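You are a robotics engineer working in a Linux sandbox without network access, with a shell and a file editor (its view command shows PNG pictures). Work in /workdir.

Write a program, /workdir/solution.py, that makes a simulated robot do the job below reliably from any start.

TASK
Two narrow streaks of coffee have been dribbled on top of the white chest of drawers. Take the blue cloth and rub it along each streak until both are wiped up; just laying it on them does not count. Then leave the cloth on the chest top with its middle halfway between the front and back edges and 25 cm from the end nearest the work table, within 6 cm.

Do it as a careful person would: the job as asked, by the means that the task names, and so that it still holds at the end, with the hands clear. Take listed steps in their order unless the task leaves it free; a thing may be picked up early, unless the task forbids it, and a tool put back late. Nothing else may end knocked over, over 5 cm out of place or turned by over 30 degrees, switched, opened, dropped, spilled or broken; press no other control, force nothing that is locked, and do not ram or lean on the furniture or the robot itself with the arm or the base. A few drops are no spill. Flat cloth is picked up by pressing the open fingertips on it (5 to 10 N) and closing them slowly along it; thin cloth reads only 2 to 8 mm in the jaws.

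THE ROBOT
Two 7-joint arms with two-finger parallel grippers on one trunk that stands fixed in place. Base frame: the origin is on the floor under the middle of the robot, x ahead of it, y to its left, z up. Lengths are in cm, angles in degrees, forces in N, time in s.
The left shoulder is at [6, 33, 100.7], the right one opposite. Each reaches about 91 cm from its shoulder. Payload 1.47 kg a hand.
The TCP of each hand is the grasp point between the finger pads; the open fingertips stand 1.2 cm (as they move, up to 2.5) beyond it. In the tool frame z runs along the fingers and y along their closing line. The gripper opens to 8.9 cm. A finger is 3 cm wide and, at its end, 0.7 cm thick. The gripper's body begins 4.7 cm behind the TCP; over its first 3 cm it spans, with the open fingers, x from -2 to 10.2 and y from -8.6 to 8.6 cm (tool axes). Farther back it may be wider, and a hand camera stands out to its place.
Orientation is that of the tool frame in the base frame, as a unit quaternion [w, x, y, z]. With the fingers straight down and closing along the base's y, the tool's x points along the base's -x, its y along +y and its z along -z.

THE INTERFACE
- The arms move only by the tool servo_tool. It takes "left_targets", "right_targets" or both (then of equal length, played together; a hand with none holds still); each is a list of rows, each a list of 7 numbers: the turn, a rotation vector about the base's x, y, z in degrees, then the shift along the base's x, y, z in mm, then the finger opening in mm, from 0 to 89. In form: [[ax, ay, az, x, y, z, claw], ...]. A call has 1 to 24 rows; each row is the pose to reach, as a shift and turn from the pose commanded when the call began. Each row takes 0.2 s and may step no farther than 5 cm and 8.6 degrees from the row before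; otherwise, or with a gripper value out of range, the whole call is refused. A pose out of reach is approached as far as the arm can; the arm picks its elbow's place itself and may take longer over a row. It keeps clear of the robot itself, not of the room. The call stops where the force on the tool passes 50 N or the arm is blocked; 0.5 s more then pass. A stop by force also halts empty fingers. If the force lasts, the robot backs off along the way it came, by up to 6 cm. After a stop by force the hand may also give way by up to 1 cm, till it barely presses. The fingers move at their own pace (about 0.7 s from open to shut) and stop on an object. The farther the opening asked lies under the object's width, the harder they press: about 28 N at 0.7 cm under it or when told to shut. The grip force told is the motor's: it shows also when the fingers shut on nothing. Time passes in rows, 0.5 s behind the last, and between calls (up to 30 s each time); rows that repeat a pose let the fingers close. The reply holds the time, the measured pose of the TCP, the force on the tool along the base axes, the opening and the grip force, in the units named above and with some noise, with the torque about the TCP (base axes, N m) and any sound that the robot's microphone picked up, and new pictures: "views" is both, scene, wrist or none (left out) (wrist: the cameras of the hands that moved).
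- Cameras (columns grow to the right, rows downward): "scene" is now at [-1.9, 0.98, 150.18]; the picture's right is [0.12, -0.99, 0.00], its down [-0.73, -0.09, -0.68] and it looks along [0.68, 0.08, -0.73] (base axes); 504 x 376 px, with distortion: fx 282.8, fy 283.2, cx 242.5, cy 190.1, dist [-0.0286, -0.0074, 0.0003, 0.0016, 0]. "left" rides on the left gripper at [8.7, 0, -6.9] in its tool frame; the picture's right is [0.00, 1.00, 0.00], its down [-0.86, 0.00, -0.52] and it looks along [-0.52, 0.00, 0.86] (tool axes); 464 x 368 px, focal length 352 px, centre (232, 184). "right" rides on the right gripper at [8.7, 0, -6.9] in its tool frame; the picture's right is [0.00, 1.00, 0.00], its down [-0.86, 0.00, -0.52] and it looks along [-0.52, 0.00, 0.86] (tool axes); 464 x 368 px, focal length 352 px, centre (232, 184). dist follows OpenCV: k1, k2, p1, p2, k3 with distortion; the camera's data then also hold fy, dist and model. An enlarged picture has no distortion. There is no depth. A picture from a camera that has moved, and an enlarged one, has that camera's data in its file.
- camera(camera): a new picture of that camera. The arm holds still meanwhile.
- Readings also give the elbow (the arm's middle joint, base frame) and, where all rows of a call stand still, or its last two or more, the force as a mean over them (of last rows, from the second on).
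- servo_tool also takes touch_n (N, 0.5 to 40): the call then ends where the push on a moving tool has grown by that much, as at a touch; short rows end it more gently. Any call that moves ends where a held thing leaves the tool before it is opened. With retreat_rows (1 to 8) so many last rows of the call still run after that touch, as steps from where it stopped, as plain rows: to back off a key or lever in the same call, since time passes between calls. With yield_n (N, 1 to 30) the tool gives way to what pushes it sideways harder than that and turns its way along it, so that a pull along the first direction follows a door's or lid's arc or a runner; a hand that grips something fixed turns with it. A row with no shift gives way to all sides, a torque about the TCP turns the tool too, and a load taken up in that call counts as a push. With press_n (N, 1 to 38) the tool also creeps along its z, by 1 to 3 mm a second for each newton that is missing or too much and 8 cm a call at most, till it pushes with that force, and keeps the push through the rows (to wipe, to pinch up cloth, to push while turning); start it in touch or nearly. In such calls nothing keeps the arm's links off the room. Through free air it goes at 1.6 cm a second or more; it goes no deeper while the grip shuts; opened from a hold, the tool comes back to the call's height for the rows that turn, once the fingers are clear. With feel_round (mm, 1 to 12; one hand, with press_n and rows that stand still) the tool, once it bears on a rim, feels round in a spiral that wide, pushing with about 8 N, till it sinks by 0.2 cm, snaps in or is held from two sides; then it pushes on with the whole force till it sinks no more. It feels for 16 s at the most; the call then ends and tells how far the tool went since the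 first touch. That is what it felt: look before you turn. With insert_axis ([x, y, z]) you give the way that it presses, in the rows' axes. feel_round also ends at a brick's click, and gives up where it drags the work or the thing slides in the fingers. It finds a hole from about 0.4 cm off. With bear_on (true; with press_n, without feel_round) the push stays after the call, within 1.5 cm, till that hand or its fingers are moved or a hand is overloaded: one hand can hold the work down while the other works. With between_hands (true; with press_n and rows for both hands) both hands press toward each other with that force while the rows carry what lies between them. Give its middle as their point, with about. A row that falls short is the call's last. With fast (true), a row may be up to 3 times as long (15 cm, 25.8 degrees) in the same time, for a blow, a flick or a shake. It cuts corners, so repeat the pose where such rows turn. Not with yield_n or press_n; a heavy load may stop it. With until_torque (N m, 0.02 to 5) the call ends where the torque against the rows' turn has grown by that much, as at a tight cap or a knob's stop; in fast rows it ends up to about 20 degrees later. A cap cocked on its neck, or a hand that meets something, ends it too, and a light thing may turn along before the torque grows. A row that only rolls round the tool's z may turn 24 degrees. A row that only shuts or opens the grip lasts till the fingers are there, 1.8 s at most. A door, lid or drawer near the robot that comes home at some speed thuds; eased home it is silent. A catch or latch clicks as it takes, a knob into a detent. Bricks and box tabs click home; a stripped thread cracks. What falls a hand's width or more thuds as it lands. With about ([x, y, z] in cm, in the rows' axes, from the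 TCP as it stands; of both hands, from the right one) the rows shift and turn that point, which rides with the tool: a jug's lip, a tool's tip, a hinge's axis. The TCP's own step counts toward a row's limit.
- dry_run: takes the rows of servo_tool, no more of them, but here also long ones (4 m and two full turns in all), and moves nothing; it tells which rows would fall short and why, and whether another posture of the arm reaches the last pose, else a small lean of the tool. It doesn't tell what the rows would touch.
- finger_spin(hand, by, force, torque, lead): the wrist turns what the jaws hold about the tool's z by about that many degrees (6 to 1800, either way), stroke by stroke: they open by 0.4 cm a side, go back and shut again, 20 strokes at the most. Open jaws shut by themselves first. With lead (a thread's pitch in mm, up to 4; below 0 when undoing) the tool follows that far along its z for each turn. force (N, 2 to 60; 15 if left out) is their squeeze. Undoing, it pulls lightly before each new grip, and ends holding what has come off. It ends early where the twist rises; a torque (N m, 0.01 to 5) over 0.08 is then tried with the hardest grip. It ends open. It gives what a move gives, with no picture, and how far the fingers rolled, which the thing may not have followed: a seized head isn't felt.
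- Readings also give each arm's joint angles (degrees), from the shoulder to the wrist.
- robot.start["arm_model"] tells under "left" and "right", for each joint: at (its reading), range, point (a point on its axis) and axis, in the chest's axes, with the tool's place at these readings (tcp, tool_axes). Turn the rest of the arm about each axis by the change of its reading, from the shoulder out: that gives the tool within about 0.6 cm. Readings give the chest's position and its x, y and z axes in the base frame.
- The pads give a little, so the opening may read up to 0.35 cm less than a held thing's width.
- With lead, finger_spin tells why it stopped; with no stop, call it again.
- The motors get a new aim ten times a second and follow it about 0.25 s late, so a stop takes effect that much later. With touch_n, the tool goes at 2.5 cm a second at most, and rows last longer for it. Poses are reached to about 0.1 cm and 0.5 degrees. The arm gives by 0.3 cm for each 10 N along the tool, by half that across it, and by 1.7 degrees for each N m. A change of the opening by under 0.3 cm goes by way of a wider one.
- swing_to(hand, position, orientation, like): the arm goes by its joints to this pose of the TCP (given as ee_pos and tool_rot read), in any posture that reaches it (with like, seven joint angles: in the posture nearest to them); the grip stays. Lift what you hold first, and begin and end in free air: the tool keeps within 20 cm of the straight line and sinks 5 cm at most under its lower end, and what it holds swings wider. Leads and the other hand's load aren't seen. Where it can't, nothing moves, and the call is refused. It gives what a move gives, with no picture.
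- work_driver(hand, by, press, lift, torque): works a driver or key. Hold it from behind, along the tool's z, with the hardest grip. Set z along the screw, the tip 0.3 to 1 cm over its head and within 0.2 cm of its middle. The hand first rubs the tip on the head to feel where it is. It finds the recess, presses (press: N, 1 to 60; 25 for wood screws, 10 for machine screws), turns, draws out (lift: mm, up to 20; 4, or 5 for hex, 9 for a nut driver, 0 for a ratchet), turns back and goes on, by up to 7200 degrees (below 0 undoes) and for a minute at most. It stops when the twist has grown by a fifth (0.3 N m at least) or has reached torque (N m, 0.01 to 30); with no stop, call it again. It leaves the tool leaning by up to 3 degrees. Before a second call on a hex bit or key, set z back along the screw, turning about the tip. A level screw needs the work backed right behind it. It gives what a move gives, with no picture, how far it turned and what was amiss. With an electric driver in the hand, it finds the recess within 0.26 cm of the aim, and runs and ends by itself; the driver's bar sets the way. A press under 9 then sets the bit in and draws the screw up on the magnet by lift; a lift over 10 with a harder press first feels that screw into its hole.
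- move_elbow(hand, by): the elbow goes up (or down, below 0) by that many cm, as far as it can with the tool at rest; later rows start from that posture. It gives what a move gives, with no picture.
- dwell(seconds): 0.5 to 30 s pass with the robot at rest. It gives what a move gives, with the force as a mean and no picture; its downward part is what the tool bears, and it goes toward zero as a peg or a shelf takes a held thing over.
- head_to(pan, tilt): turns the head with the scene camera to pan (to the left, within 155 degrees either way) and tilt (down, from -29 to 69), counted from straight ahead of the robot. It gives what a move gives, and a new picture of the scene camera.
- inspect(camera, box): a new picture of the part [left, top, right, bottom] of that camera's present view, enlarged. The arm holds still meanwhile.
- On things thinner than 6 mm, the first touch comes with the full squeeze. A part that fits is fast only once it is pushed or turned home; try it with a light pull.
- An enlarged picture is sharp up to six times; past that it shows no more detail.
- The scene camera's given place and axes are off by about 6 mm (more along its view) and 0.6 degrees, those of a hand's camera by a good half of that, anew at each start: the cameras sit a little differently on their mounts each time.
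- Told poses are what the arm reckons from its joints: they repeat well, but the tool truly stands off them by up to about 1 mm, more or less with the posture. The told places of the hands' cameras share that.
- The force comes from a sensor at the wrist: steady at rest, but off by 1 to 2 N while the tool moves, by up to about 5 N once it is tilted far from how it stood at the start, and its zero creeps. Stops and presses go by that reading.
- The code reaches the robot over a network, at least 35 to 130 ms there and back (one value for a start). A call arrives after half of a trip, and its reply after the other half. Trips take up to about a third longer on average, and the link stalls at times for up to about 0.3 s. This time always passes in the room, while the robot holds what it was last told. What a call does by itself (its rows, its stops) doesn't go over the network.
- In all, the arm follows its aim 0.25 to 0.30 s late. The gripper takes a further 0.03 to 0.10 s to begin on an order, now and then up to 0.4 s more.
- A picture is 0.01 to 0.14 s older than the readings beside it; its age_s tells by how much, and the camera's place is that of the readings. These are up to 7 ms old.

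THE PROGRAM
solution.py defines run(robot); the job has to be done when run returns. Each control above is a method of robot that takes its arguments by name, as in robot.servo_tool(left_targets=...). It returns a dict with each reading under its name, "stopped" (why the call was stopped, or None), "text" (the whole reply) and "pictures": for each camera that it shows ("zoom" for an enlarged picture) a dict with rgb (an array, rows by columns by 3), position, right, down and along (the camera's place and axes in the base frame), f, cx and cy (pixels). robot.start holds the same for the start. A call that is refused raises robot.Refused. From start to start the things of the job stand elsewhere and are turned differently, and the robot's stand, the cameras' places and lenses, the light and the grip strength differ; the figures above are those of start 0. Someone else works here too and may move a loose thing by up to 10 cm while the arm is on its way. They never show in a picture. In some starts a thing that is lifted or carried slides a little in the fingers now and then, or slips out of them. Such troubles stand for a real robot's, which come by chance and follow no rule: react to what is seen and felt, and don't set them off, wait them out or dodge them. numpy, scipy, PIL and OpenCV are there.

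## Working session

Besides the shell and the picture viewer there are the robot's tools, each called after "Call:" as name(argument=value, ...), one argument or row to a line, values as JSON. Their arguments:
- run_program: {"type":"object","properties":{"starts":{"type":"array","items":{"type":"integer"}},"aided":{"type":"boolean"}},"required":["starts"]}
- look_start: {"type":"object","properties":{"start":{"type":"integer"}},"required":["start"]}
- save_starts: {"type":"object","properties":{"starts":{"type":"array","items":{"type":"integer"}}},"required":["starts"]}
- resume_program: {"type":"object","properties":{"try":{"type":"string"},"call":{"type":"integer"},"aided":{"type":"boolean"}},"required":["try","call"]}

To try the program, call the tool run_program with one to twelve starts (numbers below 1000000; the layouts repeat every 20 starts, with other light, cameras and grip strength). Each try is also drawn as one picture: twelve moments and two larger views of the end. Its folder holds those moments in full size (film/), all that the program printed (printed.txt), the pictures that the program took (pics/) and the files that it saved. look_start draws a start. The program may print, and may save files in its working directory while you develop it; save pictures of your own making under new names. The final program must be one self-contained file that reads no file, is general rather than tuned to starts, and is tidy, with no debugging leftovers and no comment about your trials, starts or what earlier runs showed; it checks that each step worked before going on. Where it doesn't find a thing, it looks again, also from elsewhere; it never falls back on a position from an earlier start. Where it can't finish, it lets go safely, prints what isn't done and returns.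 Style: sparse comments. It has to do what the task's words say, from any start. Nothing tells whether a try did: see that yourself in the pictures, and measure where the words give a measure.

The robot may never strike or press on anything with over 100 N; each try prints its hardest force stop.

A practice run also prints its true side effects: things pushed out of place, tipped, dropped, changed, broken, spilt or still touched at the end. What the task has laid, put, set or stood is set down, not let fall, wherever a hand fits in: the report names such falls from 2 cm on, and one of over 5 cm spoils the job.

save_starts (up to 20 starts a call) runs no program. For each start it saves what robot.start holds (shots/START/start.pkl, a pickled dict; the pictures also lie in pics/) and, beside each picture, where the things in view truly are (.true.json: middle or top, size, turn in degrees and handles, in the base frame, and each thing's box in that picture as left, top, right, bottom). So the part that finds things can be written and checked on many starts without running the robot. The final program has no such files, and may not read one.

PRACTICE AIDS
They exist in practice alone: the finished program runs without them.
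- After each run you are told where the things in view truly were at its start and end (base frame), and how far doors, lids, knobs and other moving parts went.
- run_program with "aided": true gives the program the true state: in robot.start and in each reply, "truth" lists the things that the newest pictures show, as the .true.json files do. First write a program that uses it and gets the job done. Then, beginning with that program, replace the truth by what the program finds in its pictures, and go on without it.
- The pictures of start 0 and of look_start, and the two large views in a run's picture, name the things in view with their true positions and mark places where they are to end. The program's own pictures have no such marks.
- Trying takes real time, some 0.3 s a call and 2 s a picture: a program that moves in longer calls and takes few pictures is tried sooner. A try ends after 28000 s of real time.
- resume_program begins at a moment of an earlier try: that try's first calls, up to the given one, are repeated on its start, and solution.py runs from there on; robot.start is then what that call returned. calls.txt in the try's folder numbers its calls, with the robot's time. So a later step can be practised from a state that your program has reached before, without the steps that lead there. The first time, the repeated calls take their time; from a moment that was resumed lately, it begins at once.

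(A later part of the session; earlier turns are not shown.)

View /workdir/view/sc.png

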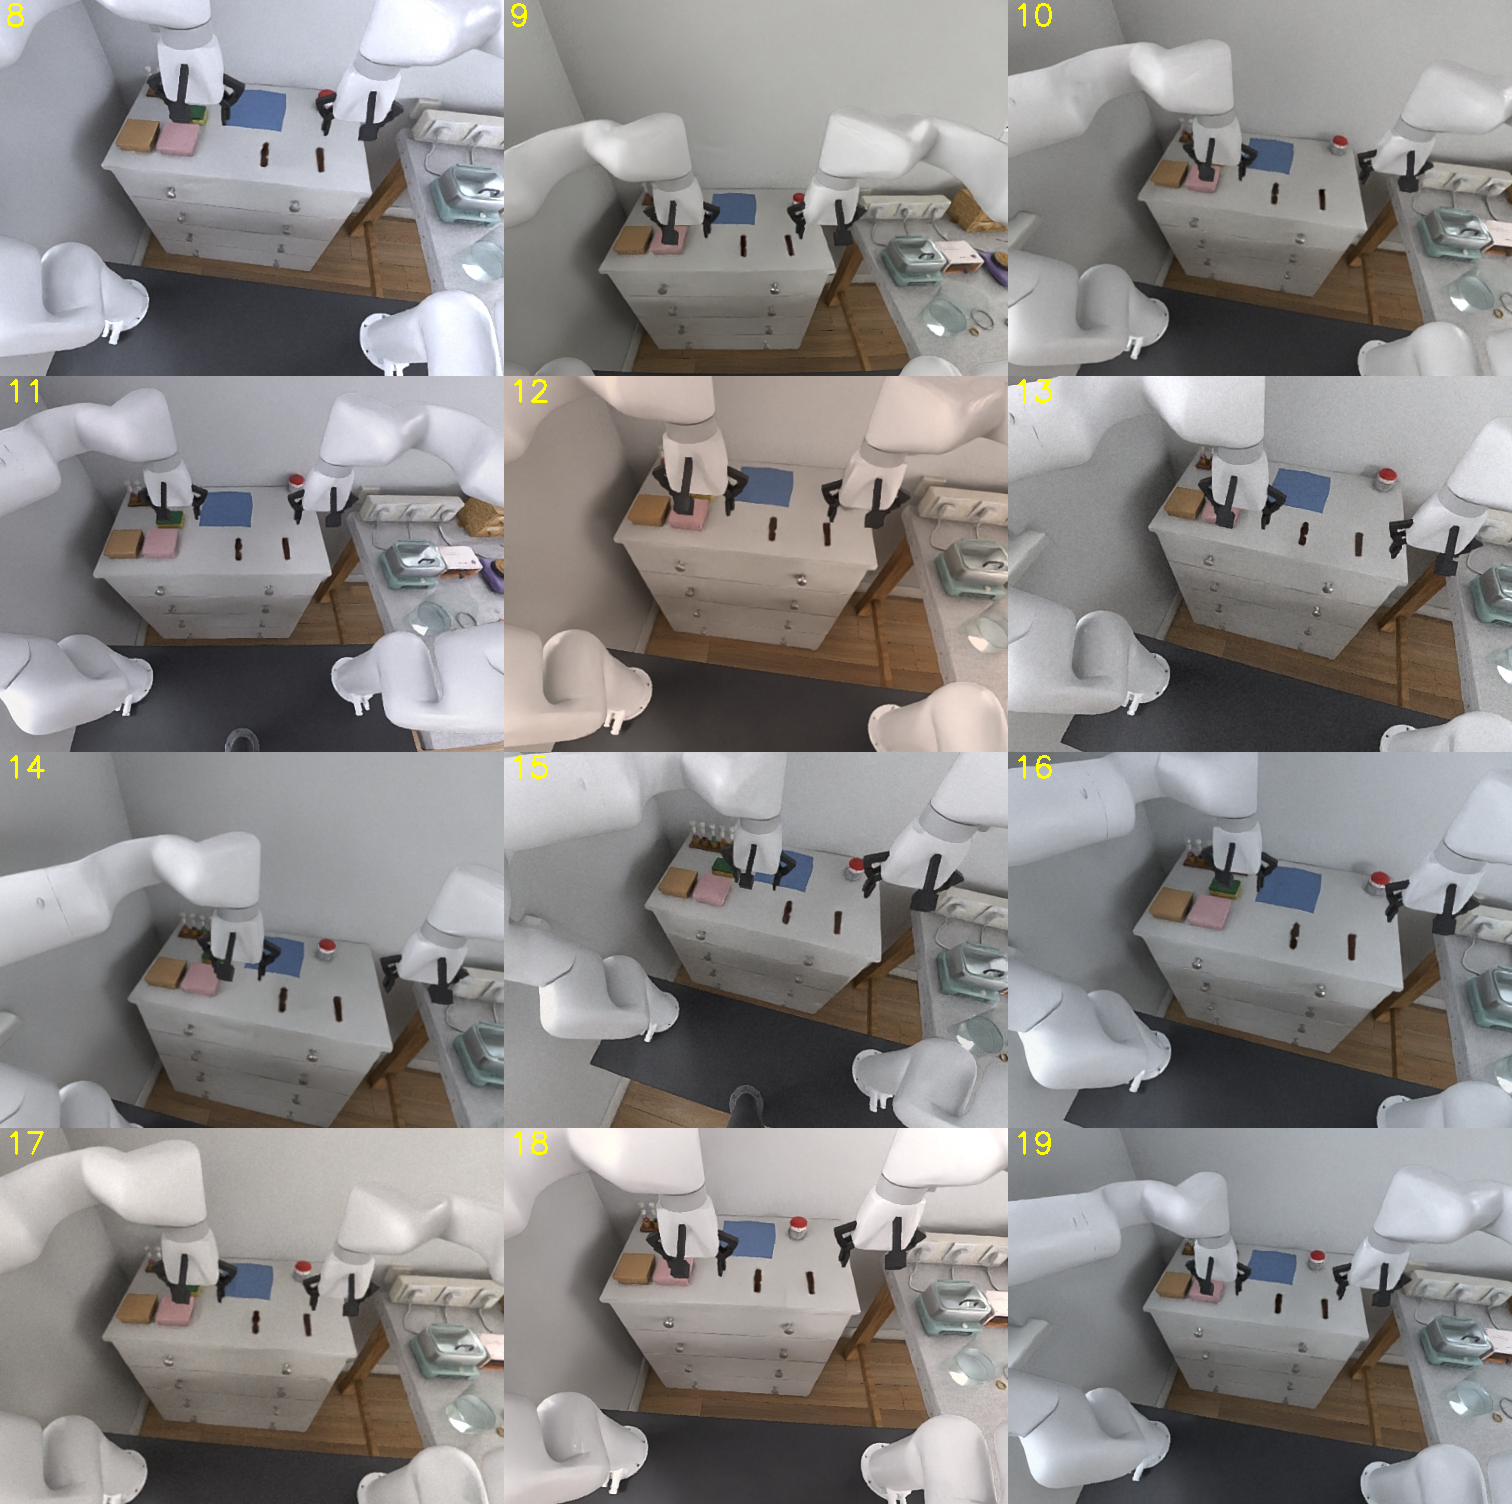

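```bash
cd /workdir; mkdir -p dev; cat > dev/lib.py <<'EOF'
import numpy as np, cv2
from scipy.spatial.transform import Rotation as Rot

DOWN = Rot.from_quat([0, 1, 0, 0])

def attitude(yaw=0.0, lean=0.0):
    return Rot.from_euler("z", yaw, degrees=True) * Rot.from_euler("y", -lean, degrees=True) * DOWN

class Arm:
    def __init__(self, robot, side, state):
        self.robot, self.side, self.state = robot, side, state
        self.claw = self.opening * 10 if self.opening > 1 else 0
        self.claw = min(self.claw, 89)
    @property
    def pos(self): return np.array(self.state[self.side + "_ee_pos"], float)
    @property
    def rot(self):
        w, x, y, z = self.state[self.side + "_tool_rot"]; return Rot.from_quat([x, y, z, w])
    @property
    def opening(self): return self.state[self.side + "_opening"]
    @property
    def force(self): return np.array(self.state[self.side + "_ft_force"], float)
    def send(self, rows, **kw):
        r = self.robot.servo_tool(**{self.side + "_targets": [[float(v) for v in row] for row in rows]}, **kw)
        self.state.update(r)
        return r
    def row(self, pos, rot):
        return [*(rot * self.rot.inv()).as_rotvec(degrees=True), *((np.array(pos) - self.pos) * 10), self.claw]
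    def go(self, pos, rot=None, step=3.0, **kw):
        rot = self.rot if rot is None else rot
        while True:
            t = np.array(self.row(pos, rot))
            n = max(1, int(np.ceil(max(np.linalg.norm(t[:3]) / 6, np.linalg.norm(t[3:6]) / 10 / step))))
            rows = [[*(t[:6] * (i + 1) / n), self.claw] for i in range(min(n, 24))]
            r = self.send(rows, **kw)
            if n <= 24 or r["stopped"]: return r
    def show(self, tag, r=None):
        s = self.state
        print(tag, "t", s["clock"], "pos", self.pos, "F", self.force, "open", self.opening, "grip", s[self.side+"_grasp_force"], "stop", s["stopped"], "q", s[self.side+"_joint angles"])
def truth(state, name):
    for t in state.get("truth", []):
        if name in t["name"]: return t
EOF
cat > dev/e1.py <<'EOF'
def run(robot):
    st = dict(robot.start)
    L, R = Arm(robot, "left", st), Arm(robot, "right", st)
    print(type(st["truth"]), str(st["truth"])[:300])
    c = np.array(truth(st, "cloth")["centre"])
    for arm in (L, R):
        for lean in (0, 10, 20, 30):
            sh = np.array([6, 33 if arm is L else -33])
            yaw = np.degrees(np.arctan2(*(c[:2]-sh)[::-1]))
            row = arm.row(c + [0, 0, 1], attitude(yaw, lean))
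            r = robot.dry_run(**{arm.side + "_targets": [[float(v) for v in row]]})
            print(arm.side, lean, {k: v for k, v in r.items() if k not in ("truth",)})
    L.go([40, 30, 118]); L.show("L away")
    r = R.go([50, -18, 122], attitude(0, -20), views="both"); R.show("R look")
    print(r["text"])
    r = robot.head_to(pan=5, tilt=47)
    robot.inspect(camera="scene", box=[180, 110, 400, 270])
    R.go([40, -35, 112], attitude(40, 0), views="wrist"); R.show("R away")
    yaw = -22
    L.go(c + [-10, 4, 20], attitude(yaw, 10), views="wrist"); L.show("L")
    L.go(c + [0, 0, 5], attitude(yaw, 10), views="both"); L.show("L above")
    r = L.go(c + [0, 0, -1], touch_n=3, step=0.5); L.show("touch"); print(r["text"])
    r = L.send([[0]*6+[89]]*5, press_n=7, insert_axis=[0,0,-1], views="both"); L.show("press"); print(r["text"])
    r = L.send([[0]*6+[v] for v in np.linspace(85, 0, 18)] + [[0]*7]*3, press_n=7, insert_axis=[0,0,-1], views="both"); L.show("pinch"); print(r["text"])
    L.claw = 0
    L.go(L.pos + [0, 0, 3], step=1, views="both"); L.show("lift3")
    robot.camera(camera="right")
    L.go(L.pos + [-8, 0, 14], step=1.5, views="both"); L.show("lift17")
    robot.camera(camera="right")
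    print(truth(st, "cloth"))
EOF
cat dev/lib.py dev/e1.py > solution.py
```

```text
(no output)
```

Call:
run_program(
  starts=[0],
  aided=true,
)

```text
start 0: the program ran to its end; ended at 38 s after 22 calls; force stops 0; side effects: polishing cloth is still touched; polishing cloth was laid on the spill, not wiped over it; picture: runs/002_start0/film.png
truly, at the start (base frame, cm): smooth polishing cloth middle [72.8, 5.8, 85.1], its own corners [[62.8, 16.1, 85.1], [62.2, -3.6, 85.1], [82.1, -4.2, 85.1], [82.6, 15.5, 85.1]], 100% lying open; stock chest top top [64.0, 10.0, 85.0], turned -90.0 degrees; gift box lid middle [53.0, 28.0, 88.0], turned -90.0 degrees; dial middle [73.1, -23.0, 89.8], turned to 0.0 degrees (shut 0.0, open 355.0); kitchen timer middle [73.1, -23.0, 86.7], turned -90.0 degrees; small gift box middle [53.0, 28.0, 86.7], turned -90.0 degrees; sponge middle [65.0, 27.0, 86.6]; gift box lid middle [53.0, 41.0, 88.0], turned -90.0 degrees; small gift box middle [53.0, 41.0, 86.7], turned -90.0 degrees; top stock chest drawer middle [57.4, 10.0, 72.3], slid to 0.0 (shut 0.0, open 34.3)
truly, at the end (base frame, cm): smooth polishing cloth middle [65.2, 5.8, 99.2], its own corners [[60.8, 12.3, 94.4], [60.9, 4.9, 92.6], [67.6, 0.4, 93.9], [71.0, 5.3, 93.8]], 23% lying open; stock chest top top [64.0, 10.0, 85.0], turned -90.0 degrees; bead tube stopper middle [77.0, 24.0, 94.4], turned -93.0 degrees; seed bead tube middle [77.0, 24.0, 90.2], turned -93.0 degrees; bead tube stopper middle [77.0, 28.0, 94.4], turned -102.0 degrees; sponge middle [65.0, 27.0, 86.6]; seed bead tube middle [77.0, 28.0, 90.2], turned -102.0 degrees; gift box lid middle [53.0, 28.0, 88.0], turned -90.0 degrees; bead tube stopper middle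 [77.0, 32.0, 94.4], turned -101.0 degrees; small gift box middle [53.0, 28.0, 86.7], turned -90.0 degrees; seed bead tube middle [77.0, 32.0, 90.2], turned -101.0 degrees; top stock chest drawer middle [57.4, 10.0, 72.3], slid to 0.0 (shut 0.0, open 34.3); dial middle [73.1, -23.0, 89.8], turned to 0.0 degrees (shut 0.0, open 355.0); bead tube stopper middle [77.0, 36.0, 94.4], turned -100.0 degrees; kitchen timer middle [73.1, -23.0, 86.7], turned -90.0 degrees; seed bead tube middle [77.0, 36.0, 90.2], turned -100.0 degrees
truly, parts that move: dial turns from 0 (shut) to 355 (open) degrees: 0 at the start, 0 to 0 on the way, 0 at the end; top stock chest drawer slides from 0 (shut) to 343 (open) mm: 0 at the start, 0 to 0 on the way, 0 at the end; cleaner lid turns from 0 (shut) to 105 (open) degrees: -0 at the start, -0 to -0 on the way, -0 at the end; second stock chest drawer slides from 0 (shut) to 343 (open) mm: 0 at the start, 0 to 0 on the way, 0 at the end
6 stop None q [170.1, -72.1, -105.1, 59.1, -71.3, 77.4, -155.1]
clock: 20.6
left_ee_pos: [72.88, 5.84, 86.52]
left_tool_rot: [0.089, 0.189, 0.978, -0.017]
left_ft_force: [-0.9, 0.5, 6.6]
left_mean force: [-0.64, 0.27, 5.7]
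left_torque: [0.18, 0.07, 0.0]
left_opening: 8.93
left_grasp_force: 0.6
left_joint angles: [170.1, -72.1, -105.1, 59.1, -71.3, 77.4, -155.1]
left_elbow: [34.81, 32.92, 108.41]
right_ee_pos: [40.01, -35.01, 111.92]
right_tool_rot: [-0.001, -0.339, 0.941, -0.001]
right_ft_force: [0.0, -0.1, 0.0]
right_mean force: [0.09, -0.08, 0.13]
right_torque: [0.02, 0.0, 0.01]
right_opening: 8.89
right_grasp_force: 0.0
right_joint angles: [-86.3, 64.1, 135.0, 111.3, -45.0, 115.8, -173.1]
right_elbow: [11.3, -57.42, 116.81]
left joints allow a turn about the tool's z of: [20.0, -330.0]
chest position: [-0.04, 0.01, 100.7]
chest axes: [[1.0, 0.0, 0.0002], [0.0, 1.0, 0.0], [-0.0002, 0.0, 1.0]]
head pan, tilt: [5.0, 47.1]
pinch t 33.3 pos [72.83  5.85 87.78] F [0.9 0.3 6.8] open 0.3 grip 3.9 stop None q [170.0, -71.2, -104.5, 58.9, -70.9, 78.3, -155.3]
clock: 33.3
left_ee_pos: [72.83, 5.85, 87.78]
left_tool_rot: [0.091, 0.189, 0.978, -0.018]
left_ft_force: [0.9, 0.3, 6.8]
left_mean force: [0.42, 0.08, 7.71]
left_torque: [0.09, 0.03, 0.0]
left_opening: 0.3
left_grasp_force: 3.9
left_joint angles: [170.0, -71.2, -104.5, 58.9, -70.9, 78.3, -155.3]
left_elbow: [34.59, 32.91, 108.9]
right_ee_pos: [40.02, -35.01, 111.92]
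right_tool_rot: [-0.001, -0.339, 0.941, -0.001]
right_ft_force: [0.3, 0.1, 0.0]
right_mean force: [0.14, -0.03, 0.09]
right_torque: [-0.01, 0.04, 0.0]
right_opening: 8.89
right_grasp_force: 0.0
right_joint angles: [-86.3, 64.1, 135.0, 111.3, -45.0, 115.8, -173.1]
right_elbow: [11.3, -57.42, 116.81]
left joints allow a turn about the tool's z of: [20.0, -330.0]
chest position: [-0.03, 0.01, 100.7]
chest axes: [[1.0, 0.0, 0.0001], [0.0, 1.0, 0.0], [-0.0001, 0.0, 1.0]]
head pan, tilt: [5.0, 47.1]
lift3 t 35.3 pos [72.81  5.75 90.2 ] F [ 0.  -0.5  0.1] open 0.27 grip 2.7 stop None q [171.4, -69.7, -103.7, 56.2, -69.8, 80.9, -156.5]
lift17 t 38.2 pos [ 64.83   5.82 104.2 ] F [ 0.3 -0.3  0. ] open 0.27 grip 2.8 stop None q [162.3, -55.4, -93.2, 67.5, -61.4, 91.1, -150.6]
{'name': 'smooth polishing cloth', 'centre': [65.2, 5.9, 99.2], 'corners': [[73.4, 4.0, 100.5], [57.7, 11.6, 98.9], [57.8, 5.3, 98.4], [72.8, 1.3, 100.2]], 'top_z': 103.5, 'own_corners': [[59.9, 12.2, 94.5], [61.1, 4.8, 92.6], [67.9, 0.6, 93.9], [71.1, 5.6, 93.8]], 'lies_open': 0.23}
```

```bash
cd /workdir; ls runs/002_start0 runs/002_start0/pics; cat runs/002_start0/calls.txt; head -c 5000 runs/002_start0/printed.txt; grep -E '^(L|R|touch|press) ' runs/002_start0/printed.txt
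```

```text
runs/002_start0:
calls.txt
film
film.png
pics
printed.txt
solution.py

runs/002_start0/pics:
000_left.json
000_left.png
000_right.json
000_right.png
000_scene.json
000_scene.png
010_right.json
010_right.png
010_scene.json
010_scene.png
011_scene.json
011_scene.png
012_zoom.json
012_zoom.png
013_right.json
013_right.png
014_left.json
014_left.png
016_left.json
016_left.png
016_scene.json
016_scene.png
018_left.json
018_left.png
018_scene.json
018_scene.png
019_left.json
019_left.png
019_scene.json
019_scene.png
020_left.json
020_left.png
020_scene.json
020_scene.png
021_right.json
021_right.png
022_left.json
022_left.png
022_scene.json
022_scene.png
023_right.json
023_right.png
1 0.1 s dry_run
2 0.2 s dry_run
3 0.3 s dry_run
4 0.4 s dry_run
5 0.5 s dry_run
6 0.7 s dry_run
7 0.8 s dry_run
8 0.9 s dry_run
9 2.9 s servo_tool
10 5.1 s servo_tool
11 6.3 s head_to
12 6.4 s inspect
13 9.5 s servo_tool
14 14.2 s servo_tool
15 16.4 s servo_tool
16 19.0 s servo_tool
17 20.6 s servo_tool
18 33.3 s servo_tool
19 35.3 s servo_tool
20 35.4 s camera
21 38.2 s servo_tool
22 38.4 s camera
<class 'list'> [{'name': 'smooth polishing cloth', 'centre': [72.8, 5.8, 85.1], 'corners': [[82.6, 15.5, 85.1], [62.8, 16.1, 85.1], [62.2, -3.6, 85.1], [82.1, -4.2, 85.1]], 'top_z': 85.2, 'own_corners': [[62.8, 16.1, 85.1], [62.2, -3.6, 85.1], [82.1, -4.2, 85.1], [82.6, 15.5, 85.1]], 'lies_open': 1.0}, {'name': 's
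left 0 {'stopped': None, 'text': 'left hand would fall short: row 1 (row 1: joint 7 at its end (1 is at the shoulder); short by 0.6 cm and 0.0 degrees; no clear posture reaches the last pose from here; it does with the tool turned by [-6.0, -14.0, 0.0] degrees about the base axes)', 'left hand would fall short': 'row 1 (row 1: joint 7 at its end (1 is at the shoulder); short by 0.6 cm and 0.0 degrees; no clear posture reaches the last pose from here; it does with the tool turned by [-6.0, -14.0, 0.0] degrees about the base axes)', 'pictures': {}}
left 10 {'stopped': None, 'text': 'every row is in reach', 'every row is in reach': '', 'pictures': {}}
left 20 {'stopped': None, 'text': 'every row is in reach', 'every row is in reach': '', 'pictures': {}}
left 30 {'stopped': None, 'text': 'every row is in reach', 'every row is in reach': '', 'pictures': {}}
right 0 {'stopped': None, 'text': 'right hand would fall short: row 1 (row 1: joint 7 at its end (1 is at the shoulder); short by 6.7 cm and 5.0 degrees; no clear posture reaches the last pose from here; it does with the tool turned by [15.0, -26.0, 0.0] degrees about the base axes)', 'right hand would fall short': 'row 1 (row 1: joint 7 at its end (1 is at the shoulder); short by 6.7 cm and 5.0 degrees; no clear posture reaches the last pose from here; it does with the tool turned by [15.0, -26.0, 0.0] degrees about the base axes)', 'pictures': {}}
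right 10 {'stopped': None, 'text': 'right hand would fall short: row 1 (row 1: joint 7 at its end (1 is at the shoulder); short by 1.5 cm and 1.0 degrees; no clear posture reaches the last pose from here; it does with the tool turned by [8.0, -13.0, 0.0] degrees about the base axes)', 'right hand would fall short': 'row 1 (row 1: joint 7 at its end (1 is at the shoulder); short by 1.5 cm and 1.0 degrees; no clear posture reaches the last pose from here; it does with the tool turned by [8.0, -13.0, 0.0] degrees about the base axes)', 'pictures': {}}
right 20 {'stopped': None, 'text': 'every row is in reach', 'every row is in reach': '', 'pictures': {}}
right 30 {'stopped': None, 'text': 'every row is in reach', 'every row is in reach': '', 'pictures': {}}
L away t 2.9 pos [ 40.    30.07 117.99] F [0. 0. 0.] open 8.89 grip 0.1 stop None q [55.3, -28.9, -33.3, 102.7, -15.6, 101.6, -157.8]
R look t 5.1 pos [ 49.4  -17.88 120.51] F [-1.1  1.   0.7] open 8.89 grip 0.0 stop None q [31.6, 36.3, -50.7, 27.6, 36.0, 140.6, -171.8]
clock: 5.1
left_ee_pos: [40.0, 30.01, 117.98]
left_tool_rot: [0.0, 0.0, 1.0, 0.0]
left_ft_force: [-0.1, -0.1, 0.1]
left_torque: [0.01, 0.01, -0.01]
left_opening: 8.89
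left_grasp_force: 0.1
left_joint angles: [55.4, -28.8, -33.2, 102.7, -15.7, 101.6, -157.7]
left_elbow: [2.49, 43.1, 128.49]
right_ee_pos: [49.4, -17.88, 120.51]
right_tool_rot: [-0.157, -0.002, 0.988, 0.0]
right_ft_force: [-1.1, 1.0, 0.7]
right_torque: [-0.14, -0.14, 0.05]
right_opening: 8.89
right_grasp_force: 0.0
right_joint angles: [31.6, 36.3, -50.7, 27.6, 36.0, 140.6, -171.8]
right_elbow: [25.21, -26.0, 122.3]
right hand out of reach, approached as far as the arm can: row 7 (row 7: the arm is stretched; short by 1.7 cm and 2.0 degrees)
right joints allow a turn about the tool's z of: [350.0, -10.0]
chest position: [-0.02, 0.01, 100.7]
chest axes: [[1.0, 0.0, 0.0001], [0.0, 1.0, 0.0], [-0.0001, 0.0, 1.0]]
head pan, tilt: [6.7, 47.1]
R away t 9.5 pos [ 40.04 -34.96 112.01] F [0.1 0.3 0. ] open 8.89 grip 0.1 stop None q [-86.3, 64.2, 135.2, 111.4, -45.1, 115.8, -173.1]
L t 14.2 pos [ 62.8    9.88 105.13] F [ 0.  -0.2  0. ] open 8.89 grip 0.2 stop None q [151.3, -52.9, -88.4, 77.2, -58.7, 90.5, -150.2]
L above t 16.4 pos [72.8   5.73 90.12] F [ 0.3 -0.5 -0.2] open 8.89 grip 0.1 stop None q [171.6, -69.7, -103.9, 55.9, -69.4, 81.0, -156.6]
touch t 19.0 pos [72.84  5.86 86.55] F [ 0.  -0.5  0.6] open 8.89 grip 0.0 stop stopped in row 10 (left hand): the force on the tool changed by as much as was asked; the commanded pose now lies on the row's line, as far along as the tool got q [170.1, -72.0, -105.1, 59.2, -71.1, 77.5, -155.1]
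clock: 19.0
left_ee_pos: [72.84, 5.86, 86.55]
left_tool_rot: [0.088, 0.189, 0.978, -0.017]
left_ft_force: [0.0, -0.5, 0.6]
left_torque: [0.11, 0.01, 0.01]
left_opening: 8.89
left_grasp_force: 0.0
left_joint angles: [170.1, -72.0, -105.1, 59.2, -71.1, 77.5, -155.1]
left_elbow: [34.7, 32.91, 108.4]
right_ee_pos: [40.03, -35.01, 111.92]
right_tool_rot: [-0.001, -0.339, 0.941, -0.001]
right_ft_force: [0.1, 0.0, 0.2]
right_torque: [-0.01, 0.0, 0.01]
right_opening: 8.89
right_grasp_force: 0.1
right_joint angles: [-86.3, 64.1, 135.0, 111.3, -45.0, 115.8, -173.1]
right_elbow: [11.3, -57.42, 116.81]
left jointL away t 2.9 pos [ 40.    30.07 117.99] F [0. 0. 0.] open 8.89 grip 0.1 stop None q [55.3, -28.9, -33.3, 102.7, -15.6, 101.6, -157.8]
R look t 5.1 pos [ 49.4  -17.88 120.51] F [-1.1  1.   0.7] open 8.89 grip 0.0 stop None q [31.6, 36.3, -50.7, 27.6, 36.0, 140.6, -171.8]
R away t 9.5 pos [ 40.04 -34.96 112.01] F [0.1 0.3 0. ] open 8.89 grip 0.1 stop None q [-86.3, 64.2, 135.2, 111.4, -45.1, 115.8, -173.1]
L t 14.2 pos [ 62.8    9.88 105.13] F [ 0.  -0.2  0. ] open 8.89 grip 0.2 stop None q [151.3, -52.9, -88.4, 77.2, -58.7, 90.5, -150.2]
L above t 16.4 pos [72.8   5.73 90.12] F [ 0.3 -0.5 -0.2] open 8.89 grip 0.1 stop None q [171.6, -69.7, -103.9, 55.9, -69.4, 81.0, -156.6]
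touch t 19.0 pos [72.84  5.86 86.55] F [ 0.  -0.5  0.6] open 8.89 grip 0.0 stop stopped in row 10 (left hand): the force on the tool changed by as much as was asked; the commanded pose now lies on the row's line, as far along as the tool got q [170.1, -72.0, -105.1, 59.2, -71.1, 77.5, -155.1]
press t 20.6 pos [72.88  5.84 86.52] F [-0.9  0.5  6.6] open 8.93 grip 0.6 stop None q [170.1, -72.1, -105.1, 59.1, -71.3, 77.4, -155.1]
```

View /workdir/runs/002_start0/film.png

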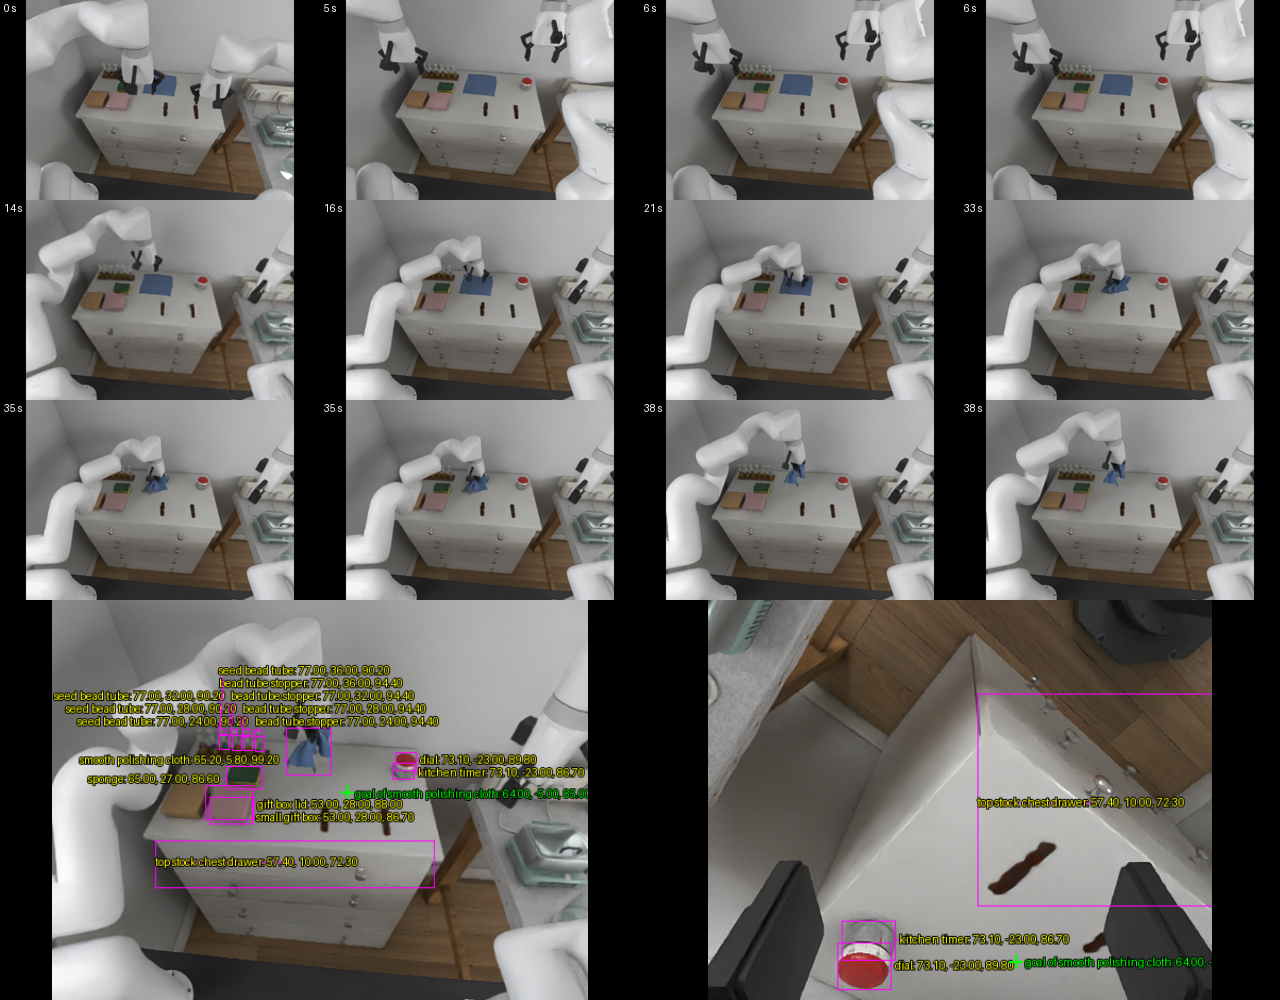

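```bash
cd /workdir; cat > dev/mont.py <<'EOF'
import sys,cv2,numpy as np,os
out=sys.argv[1]; cols=int(sys.argv[2]); files=sys.argv[3:]
ims=[]
for f in files:
    im=cv2.imread(f); s=min(504/im.shape[1],376/im.shape[0])
    if s<1: im=cv2.resize(im,None,fx=s,fy=s,interpolation=cv2.INTER_AREA)
    p=np.zeros((376,504,3),np.uint8); p[:im.shape[0],:im.shape[1]]=im[:376,:504]
    cv2.putText(p,os.path.basename(f)[:-4],(5,18),0,0.6,(0,255,255),2); ims.append(p)
while len(ims)%cols: ims.append(np.zeros((376,504,3),np.uint8))
cv2.imwrite(out,np.vstack([np.hstack(ims[i:i+cols]) for i in range(0,len(ims),cols)]))
EOF
P=runs/002_start0/pics; cat $P/012_zoom.json; python3 -c "import cv2;print(cv2.imread('$P/012_zoom.png').shape)"; python3 dev/mont.py view/a.png 3 $P/010_right.png $P/011_scene.png $P/012_zoom.png $P/014_left.png $P/016_left.png $P/019_left.png $P/020_left.png $P/022_left.png $P/022_scene.png
```

```text
{"position": [-1.87, 0.73, 150.18], "right": [0.0871, -0.9962, 0.0], "down": [-0.7295, -0.0638, -0.681], "along": [0.6784, 0.0593, -0.7323], "f": 642.2, "cx": 142.6, "cy": 188.4, "age_s": 0.043}(376, 504, 3)
```

View /workdir/view/a.png

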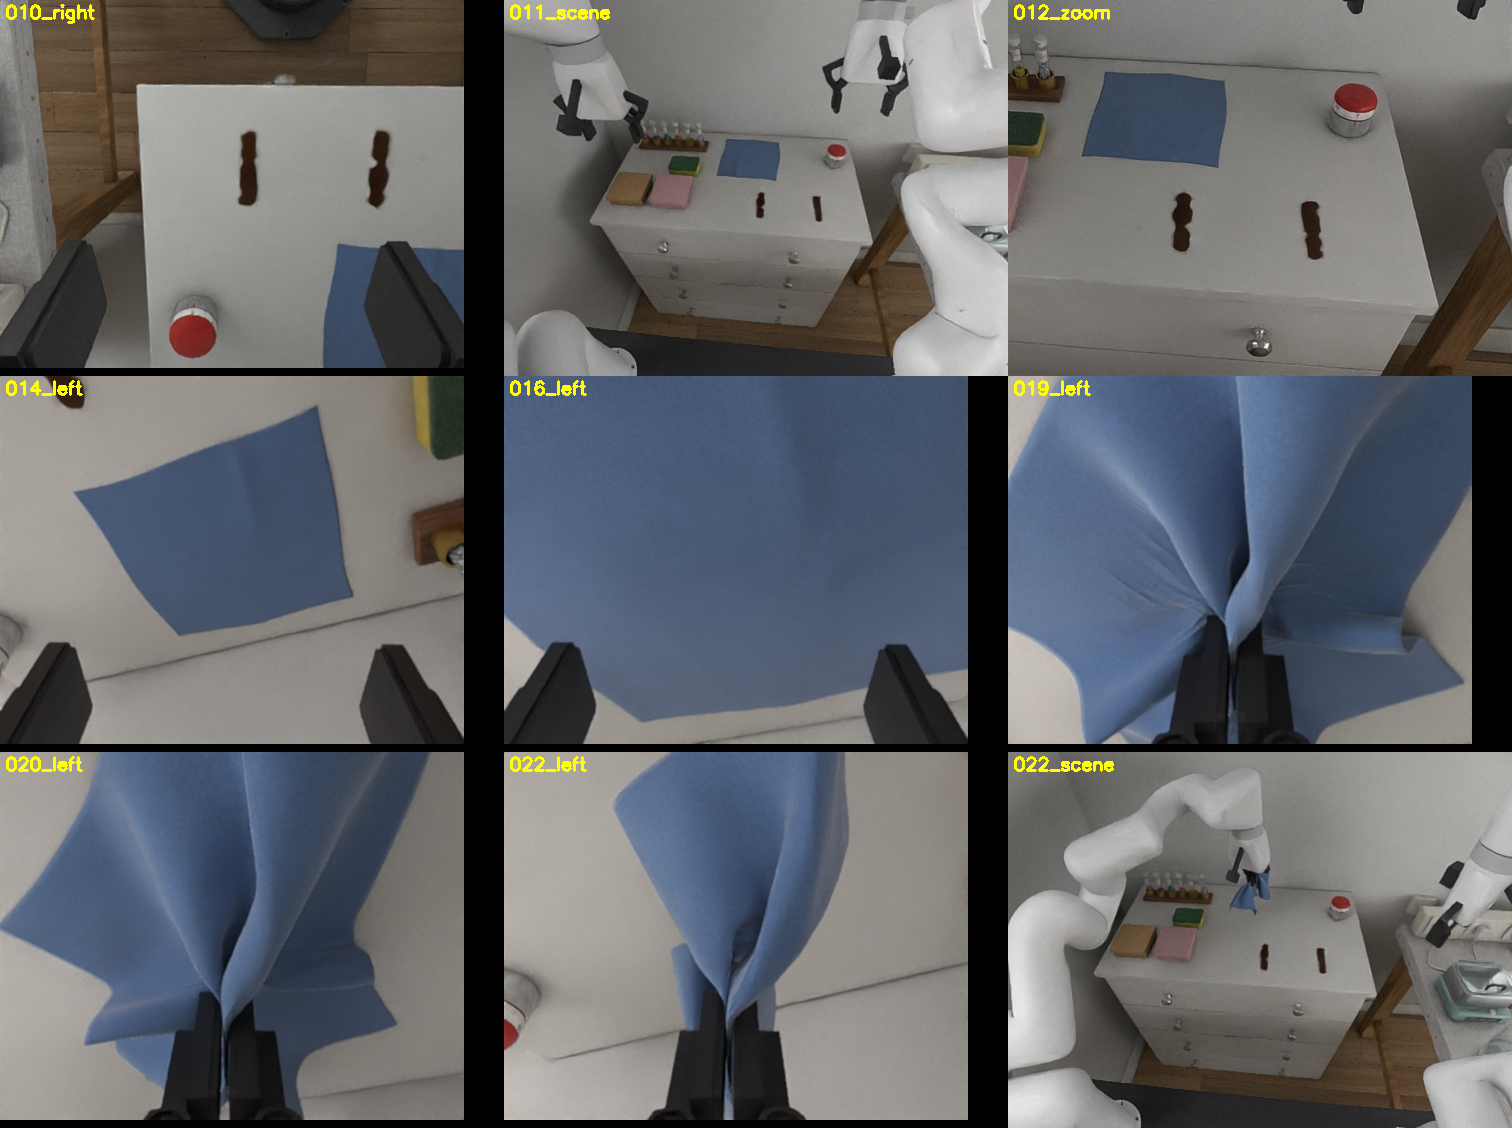

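```bash
cd /workdir; cat > dev/vis.py <<'EOF'
import json, numpy as np, cv2
def load(path):
    p = json.load(open(path + ".json")); p["rgb"] = cv2.imread(path + ".png")[:, :, ::-1].copy()
    for k in ("position","right","down","along"): p[k] = np.array(p[k], float)
    return p
def project(pic, pts):
    d = np.asarray(pts, float) - pic["position"]
    depth = d @ pic["along"]
    x, y = d @ pic["right"] / depth, d @ pic["down"] / depth
    if pic.get("dist") is not None:
        k1, k2, p1, p2, k3 = pic["dist"]; r2 = x*x + y*y
        g = 1 + r2*(k1 + r2*(k2 + r2*k3))
        x, y = x*g + 2*p1*x*y + p2*(r2+2*x*x), y*g + p1*(r2+2*y*y) + 2*p2*x*y
    return np.stack([pic["f"]*x + pic["cx"], pic.get("fy", pic["f"])*y + pic["cy"]], -1)
def ortho(pic, z, x0=35, x1=95, y0=-40, y1=30, res=0.125):
    xs, ys = np.arange(x1, x0, -res), np.arange(y1, y0, -res)
    P = np.stack([*np.meshgrid(xs, ys, indexing="ij"), np.full((len(xs), len(ys)), z)], -1)
    uv = project(pic, P).astype(np.float32)
    return cv2.remap(pic["rgb"], uv[..., 0], uv[..., 1], cv2.INTER_LINEAR), P
EOF
python3 - <<'EOF'
import sys; sys.path.insert(0,'dev')
from vis import *
for n in ["010_right","012_zoom","011_scene","000_left","000_right"]:
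    p=load("runs/002_start0/pics/"+n if not n.startswith("000") else "shots/0/pics/"+n); o,P=ortho(p,85)
    f=o.astype(float); m=((f[...,0]>1.5*f[...,2]+3)&(f.sum(2)<130)&(P[...,0]>44)&(P[...,0]<62)&(P[...,1]>-28)&(P[...,1]<15)).astype(np.uint8)
    k,lab,st,ce=cv2.connectedComponentsWithStats(m)
    for i in range(1,k):
        if st[i,4]>200:
            q=P[lab==i]; print(n,q.min(0)[:2],q.max(0)[:2],q.mean(0)[:2].round(2), np.median(o[lab==i],0))
EOF
```

```text
010_right [46.875  0.125] [56.5   2.25] [51.69  1.12] [40. 24. 15.]
010_right [ 47.   -16.75] [ 56.375 -14.75 ] [ 51.94 -15.76] [44. 26. 15.]
012_zoom [48.25  0.25] [58.     2.625] [53.05  1.38] [37. 22. 15.]
012_zoom [ 48.375 -16.625] [ 57.875 -14.625] [ 53.4  -15.59] [42. 27. 19.]
011_scene [48.5    0.625] [57.625  2.375] [53.07  1.49] [33. 19. 12.]
011_scene [ 48.625 -16.25 ] [ 57.625 -14.75 ] [ 53.54 -15.55] [40. 27. 21.]
000_left [47.75 -0.25] [57.375  1.875] [52.72  0.74] [47. 31. 23.]
000_left [ 50.375 -17.   ] [ 54.75 -15.5 ] [ 52.64 -16.13] [49. 35. 27.]
000_right [46.75  -0.125] [56.25  2.25] [51.47  0.95] [40. 25. 18.]
000_right [ 47.    -16.875] [ 56.125 -14.75 ] [ 51.67 -15.86] [42. 28. 21.]
```

```bash
cd /workdir; cat > dev/e2.py <<'EOF'
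def run(robot):
    st = dict(robot.start)
    L, R = Arm(robot, "left", st), Arm(robot, "right", st)
    L.claw = 0
    def zoom(): robot.inspect(camera="scene", box=[200, 130, 380, 264])
    L.go([58, 1, 99], attitude(-25, 5)); L.show("over")
    L.go([58, 1, 91], step=1.5, views="wrist"); L.show("low"); zoom()
    L.go([58, 1, 85], step=0.5, touch_n=3); L.show("touch")
    L.send([[0]*7]*3, press_n=8, insert_axis=[0,0,-1], views="wrist"); L.show("press"); zoom()
    r = L.send([[0,0,0,-8*(i+1),0,0,0] for i in range(16)], press_n=8, insert_axis=[0,0,-1], views="wrist"); L.show("wipe"); print(r["text"]); zoom()
    L.go(L.pos + [0, 0, 4], step=1); L.show("up")
    L.go(L.pos + [0, 12, 10], step=3, views="wrist"); L.show("up"); zoom()
    print(truth(st, "cloth"))
EOF
cat dev/lib.py dev/e2.py > solution.py
```

```text
(no output)
```

Call:
resume_program(
  try="002_start0",
  call=21,
  aided=true,
)

```text
start 0: the program ran to its end; ended at 53 s after 11 calls; force stops 0; side effects: polishing cloth is still touched; picture: runs/003_start0/film.png
truly, at the start (base frame, cm): smooth polishing cloth middle [72.8, 5.8, 85.1], its own corners [[62.8, 16.1, 85.1], [62.2, -3.6, 85.1], [82.1, -4.2, 85.1], [82.6, 15.5, 85.1]], 100% lying open; stock chest top top [64.0, 10.0, 85.0], turned -90.0 degrees; gift box lid middle [53.0, 28.0, 88.0], turned -90.0 degrees; dial middle [73.1, -23.0, 89.8], turned to 0.0 degrees (shut 0.0, open 355.0); kitchen timer middle [73.1, -23.0, 86.7], turned -90.0 degrees; small gift box middle [53.0, 28.0, 86.7], turned -90.0 degrees; sponge middle [65.0, 27.0, 86.6]; gift box lid middle [53.0, 41.0, 88.0], turned -90.0 degrees; small gift box middle [53.0, 41.0, 86.7], turned -90.0 degrees; top stock chest drawer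 middle [57.4, 10.0, 72.3], slid to 0.0 (shut 0.0, open 34.3)
truly, at the end (base frame, cm): smooth polishing cloth middle [45.5, 13.1, 96.2], its own corners [[42.9, 20.4, 91.9], [41.2, 12.2, 90.8], [46.1, 8.5, 90.6], [49.3, 10.8, 91.0]], 22% lying open; stock chest top top [64.0, 10.0, 85.0], turned -90.0 degrees; gift box lid middle [53.0, 28.0, 88.0], turned -90.0 degrees; small gift box middle [53.0, 28.0, 86.7], turned -90.0 degrees; sponge middle [65.0, 27.0, 86.6]; top stock chest drawer middle [57.4, 10.0, 72.3], slid to 0.0 (shut 0.0, open 34.3); gift box lid middle [53.0, 41.0, 88.0], turned -90.0 degrees; small gift box middle [53.0, 41.0, 86.7], turned -90.0 degrees; cleaner lid middle [47.8, -61.0, 87.0], turned to -0.0 degrees (shut 0.0, open 105.0); measuring jug middle [27.5, -59.5, 83.2], turned 95.0 degrees; bead tube rack middle [77.0, 34.0, 86.7], turned -90.0 degrees; dial middle [73.1, -23.0, 89.8], turned to 0.0 degrees (shut 0.0, open 355.0); cleaner start button middle [40.8, -63.0, 81.1], slid to -0.0 (shut 0.0, open 0.2); ultrasonic cleaner middle [46.7, -61.0, 81.3], turned -90.0 degrees; kitchen timer middle [73.1, -23.0, 86.7], turned -90.0 degrees
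truly, parts that move: dial turns from 0 (shut) to 355 (open) degrees: 0 at the start, 0 to 0 on the way, 0 at the end; top stock chest drawer slides from 0 (shut) to 343 (open) mm: 0 at the start, 0 to 0 on the way, 0 at the end; cleaner lid turns from 0 (shut) to 105 (open) degrees: -0 at the start, -0 to -0 on the way, -0 at the end; cleaner start button slides from 0 (shut) to 2 (open) mm: -0 at the start, -0 to -0 on the way, -0 at the end; second stock chest drawer slides from 0 (shut) to 343 (open) mm: 0 at the start, 0 to 0 on the way, 0 at the end
over t 39.7 pos [57.98  0.93 98.96] F [ 0.   0.  -0.1] open 0.27 grip 3.5 stop None q [162.4, -56.3, -92.7, 79.7, -59.7, 89.7, -142.9]
low t 41.5 pos [58.05  1.04 91.03] F [ 0.1 -0.4  0. ] open 0.27 grip 3.6 stop None q [159.9, -61.2, -96.6, 88.1, -64.4, 81.6, -139.7]
touch t 44.2 pos [58.01  0.94 87.76] F [0.1 0.1 1.6] open 0.27 grip 2.6 stop stopped in row 10 (left hand): the force on the tool changed by as much as was asked; the commanded pose now lies on the row's line, as far along as the tool got q [159.8, -63.3, -98.8, 90.2, -66.6, 78.5, -138.5]
press t 45.4 pos [58.02  0.94 87.72] F [-0.6  0.6  8.1] open 0.27 grip 3.1 stop None q [159.7, -63.4, -98.8, 90.4, -66.7, 78.3, -138.5]
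wipe t 49.4 pos [45.32  0.86 87.7 ] F [ 2.2 -0.6  6.9] open 0.27 grip 2.6 stop None q [147.6, -57.7, -90.0, 116.4, -65.2, 73.4, -123.5]
clock: 49.4
left_ee_pos: [45.32, 0.86, 87.7]
left_tool_rot: [0.045, 0.217, 0.975, -0.008]
left_ft_force: [2.2, -0.6, 6.9]
left_torque: [0.02, -0.04, 0.0]
left_opening: 0.27
left_grasp_force: 2.6
left_joint angles: [147.6, -57.7, -90.0, 116.4, -65.2, 73.4, -123.5]
left_elbow: [29.69, 41.8, 116.39]
right_ee_pos: [40.01, -35.0, 111.92]
right_tool_rot: [-0.001, -0.34, 0.941, -0.001]
right_ft_force: [0.1, -0.2, 0.3]
right_torque: [0.03, 0.02, 0.0]
right_opening: 8.89
right_grasp_force: 0.0
right_joint angles: [-86.3, 64.1, 135.0, 111.3, -45.0, 115.8, -173.1]
right_elbow: [11.29, -57.41, 116.79]
left joints allow a turn about the tool's z of: [50.0, -320.0]
chest position: [-0.03, 0.01, 100.7]
chest axes: [[1.0, 0.0, 0.0001], [0.0, 1.0, 0.0], [-0.0001, 0.0, 1.0]]
head pan, tilt: [5.0, 47.1]
up t 50.9 pos [45.2   1.02 91.26] F [-0.1 -0.1 -0.2] open 0.27 grip 3.1 stop None q [146.6, -55.7, -86.1, 114.3, -61.3, 76.9, -125.2]
up t 52.8 pos [ 45.19  13.01 101.3 ] F [-0.1 -0.2  0. ] open 0.27 grip 3.5 stop None q [122.0, -57.0, -65.3, 117.8, -53.4, 89.6, -136.8]
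{'name': 'smooth polishing cloth', 'centre': [45.5, 13.1, 96.2], 'corners': [[53.0, 9.3, 97.2], [42.6, 20.0, 91.7], [39.1, 17.6, 95.2], [51.9, 7.3, 96.6]], 'top_z': 100.7, 'own_corners': [[42.6, 20.0, 91.7], [40.9, 12.1, 90.9], [46.4, 7.9, 90.8], [49.2, 10.5, 91.2]], 'lies_open': 0.22}
```

```bash
cd /workdir; P=runs/003_start0/pics; ls $P/*.png; python3 dev/mont.py view/a.png 3 $(ls $P/*.png | grep -v 000_ | tail -9)
```

```text
runs/003_start0/pics/026_left.png
runs/003_start0/pics/026_scene.png
runs/003_start0/pics/028_left.png
runs/003_start0/pics/029_zoom.png
runs/003_start0/pics/032_left.png
runs/003_start0/pics/033_zoom.png
runs/003_start0/pics/034_left.png
runs/003_start0/pics/036_zoom.png
runs/003_start0/pics/038_left.png
runs/003_start0/pics/039_zoom.png
```

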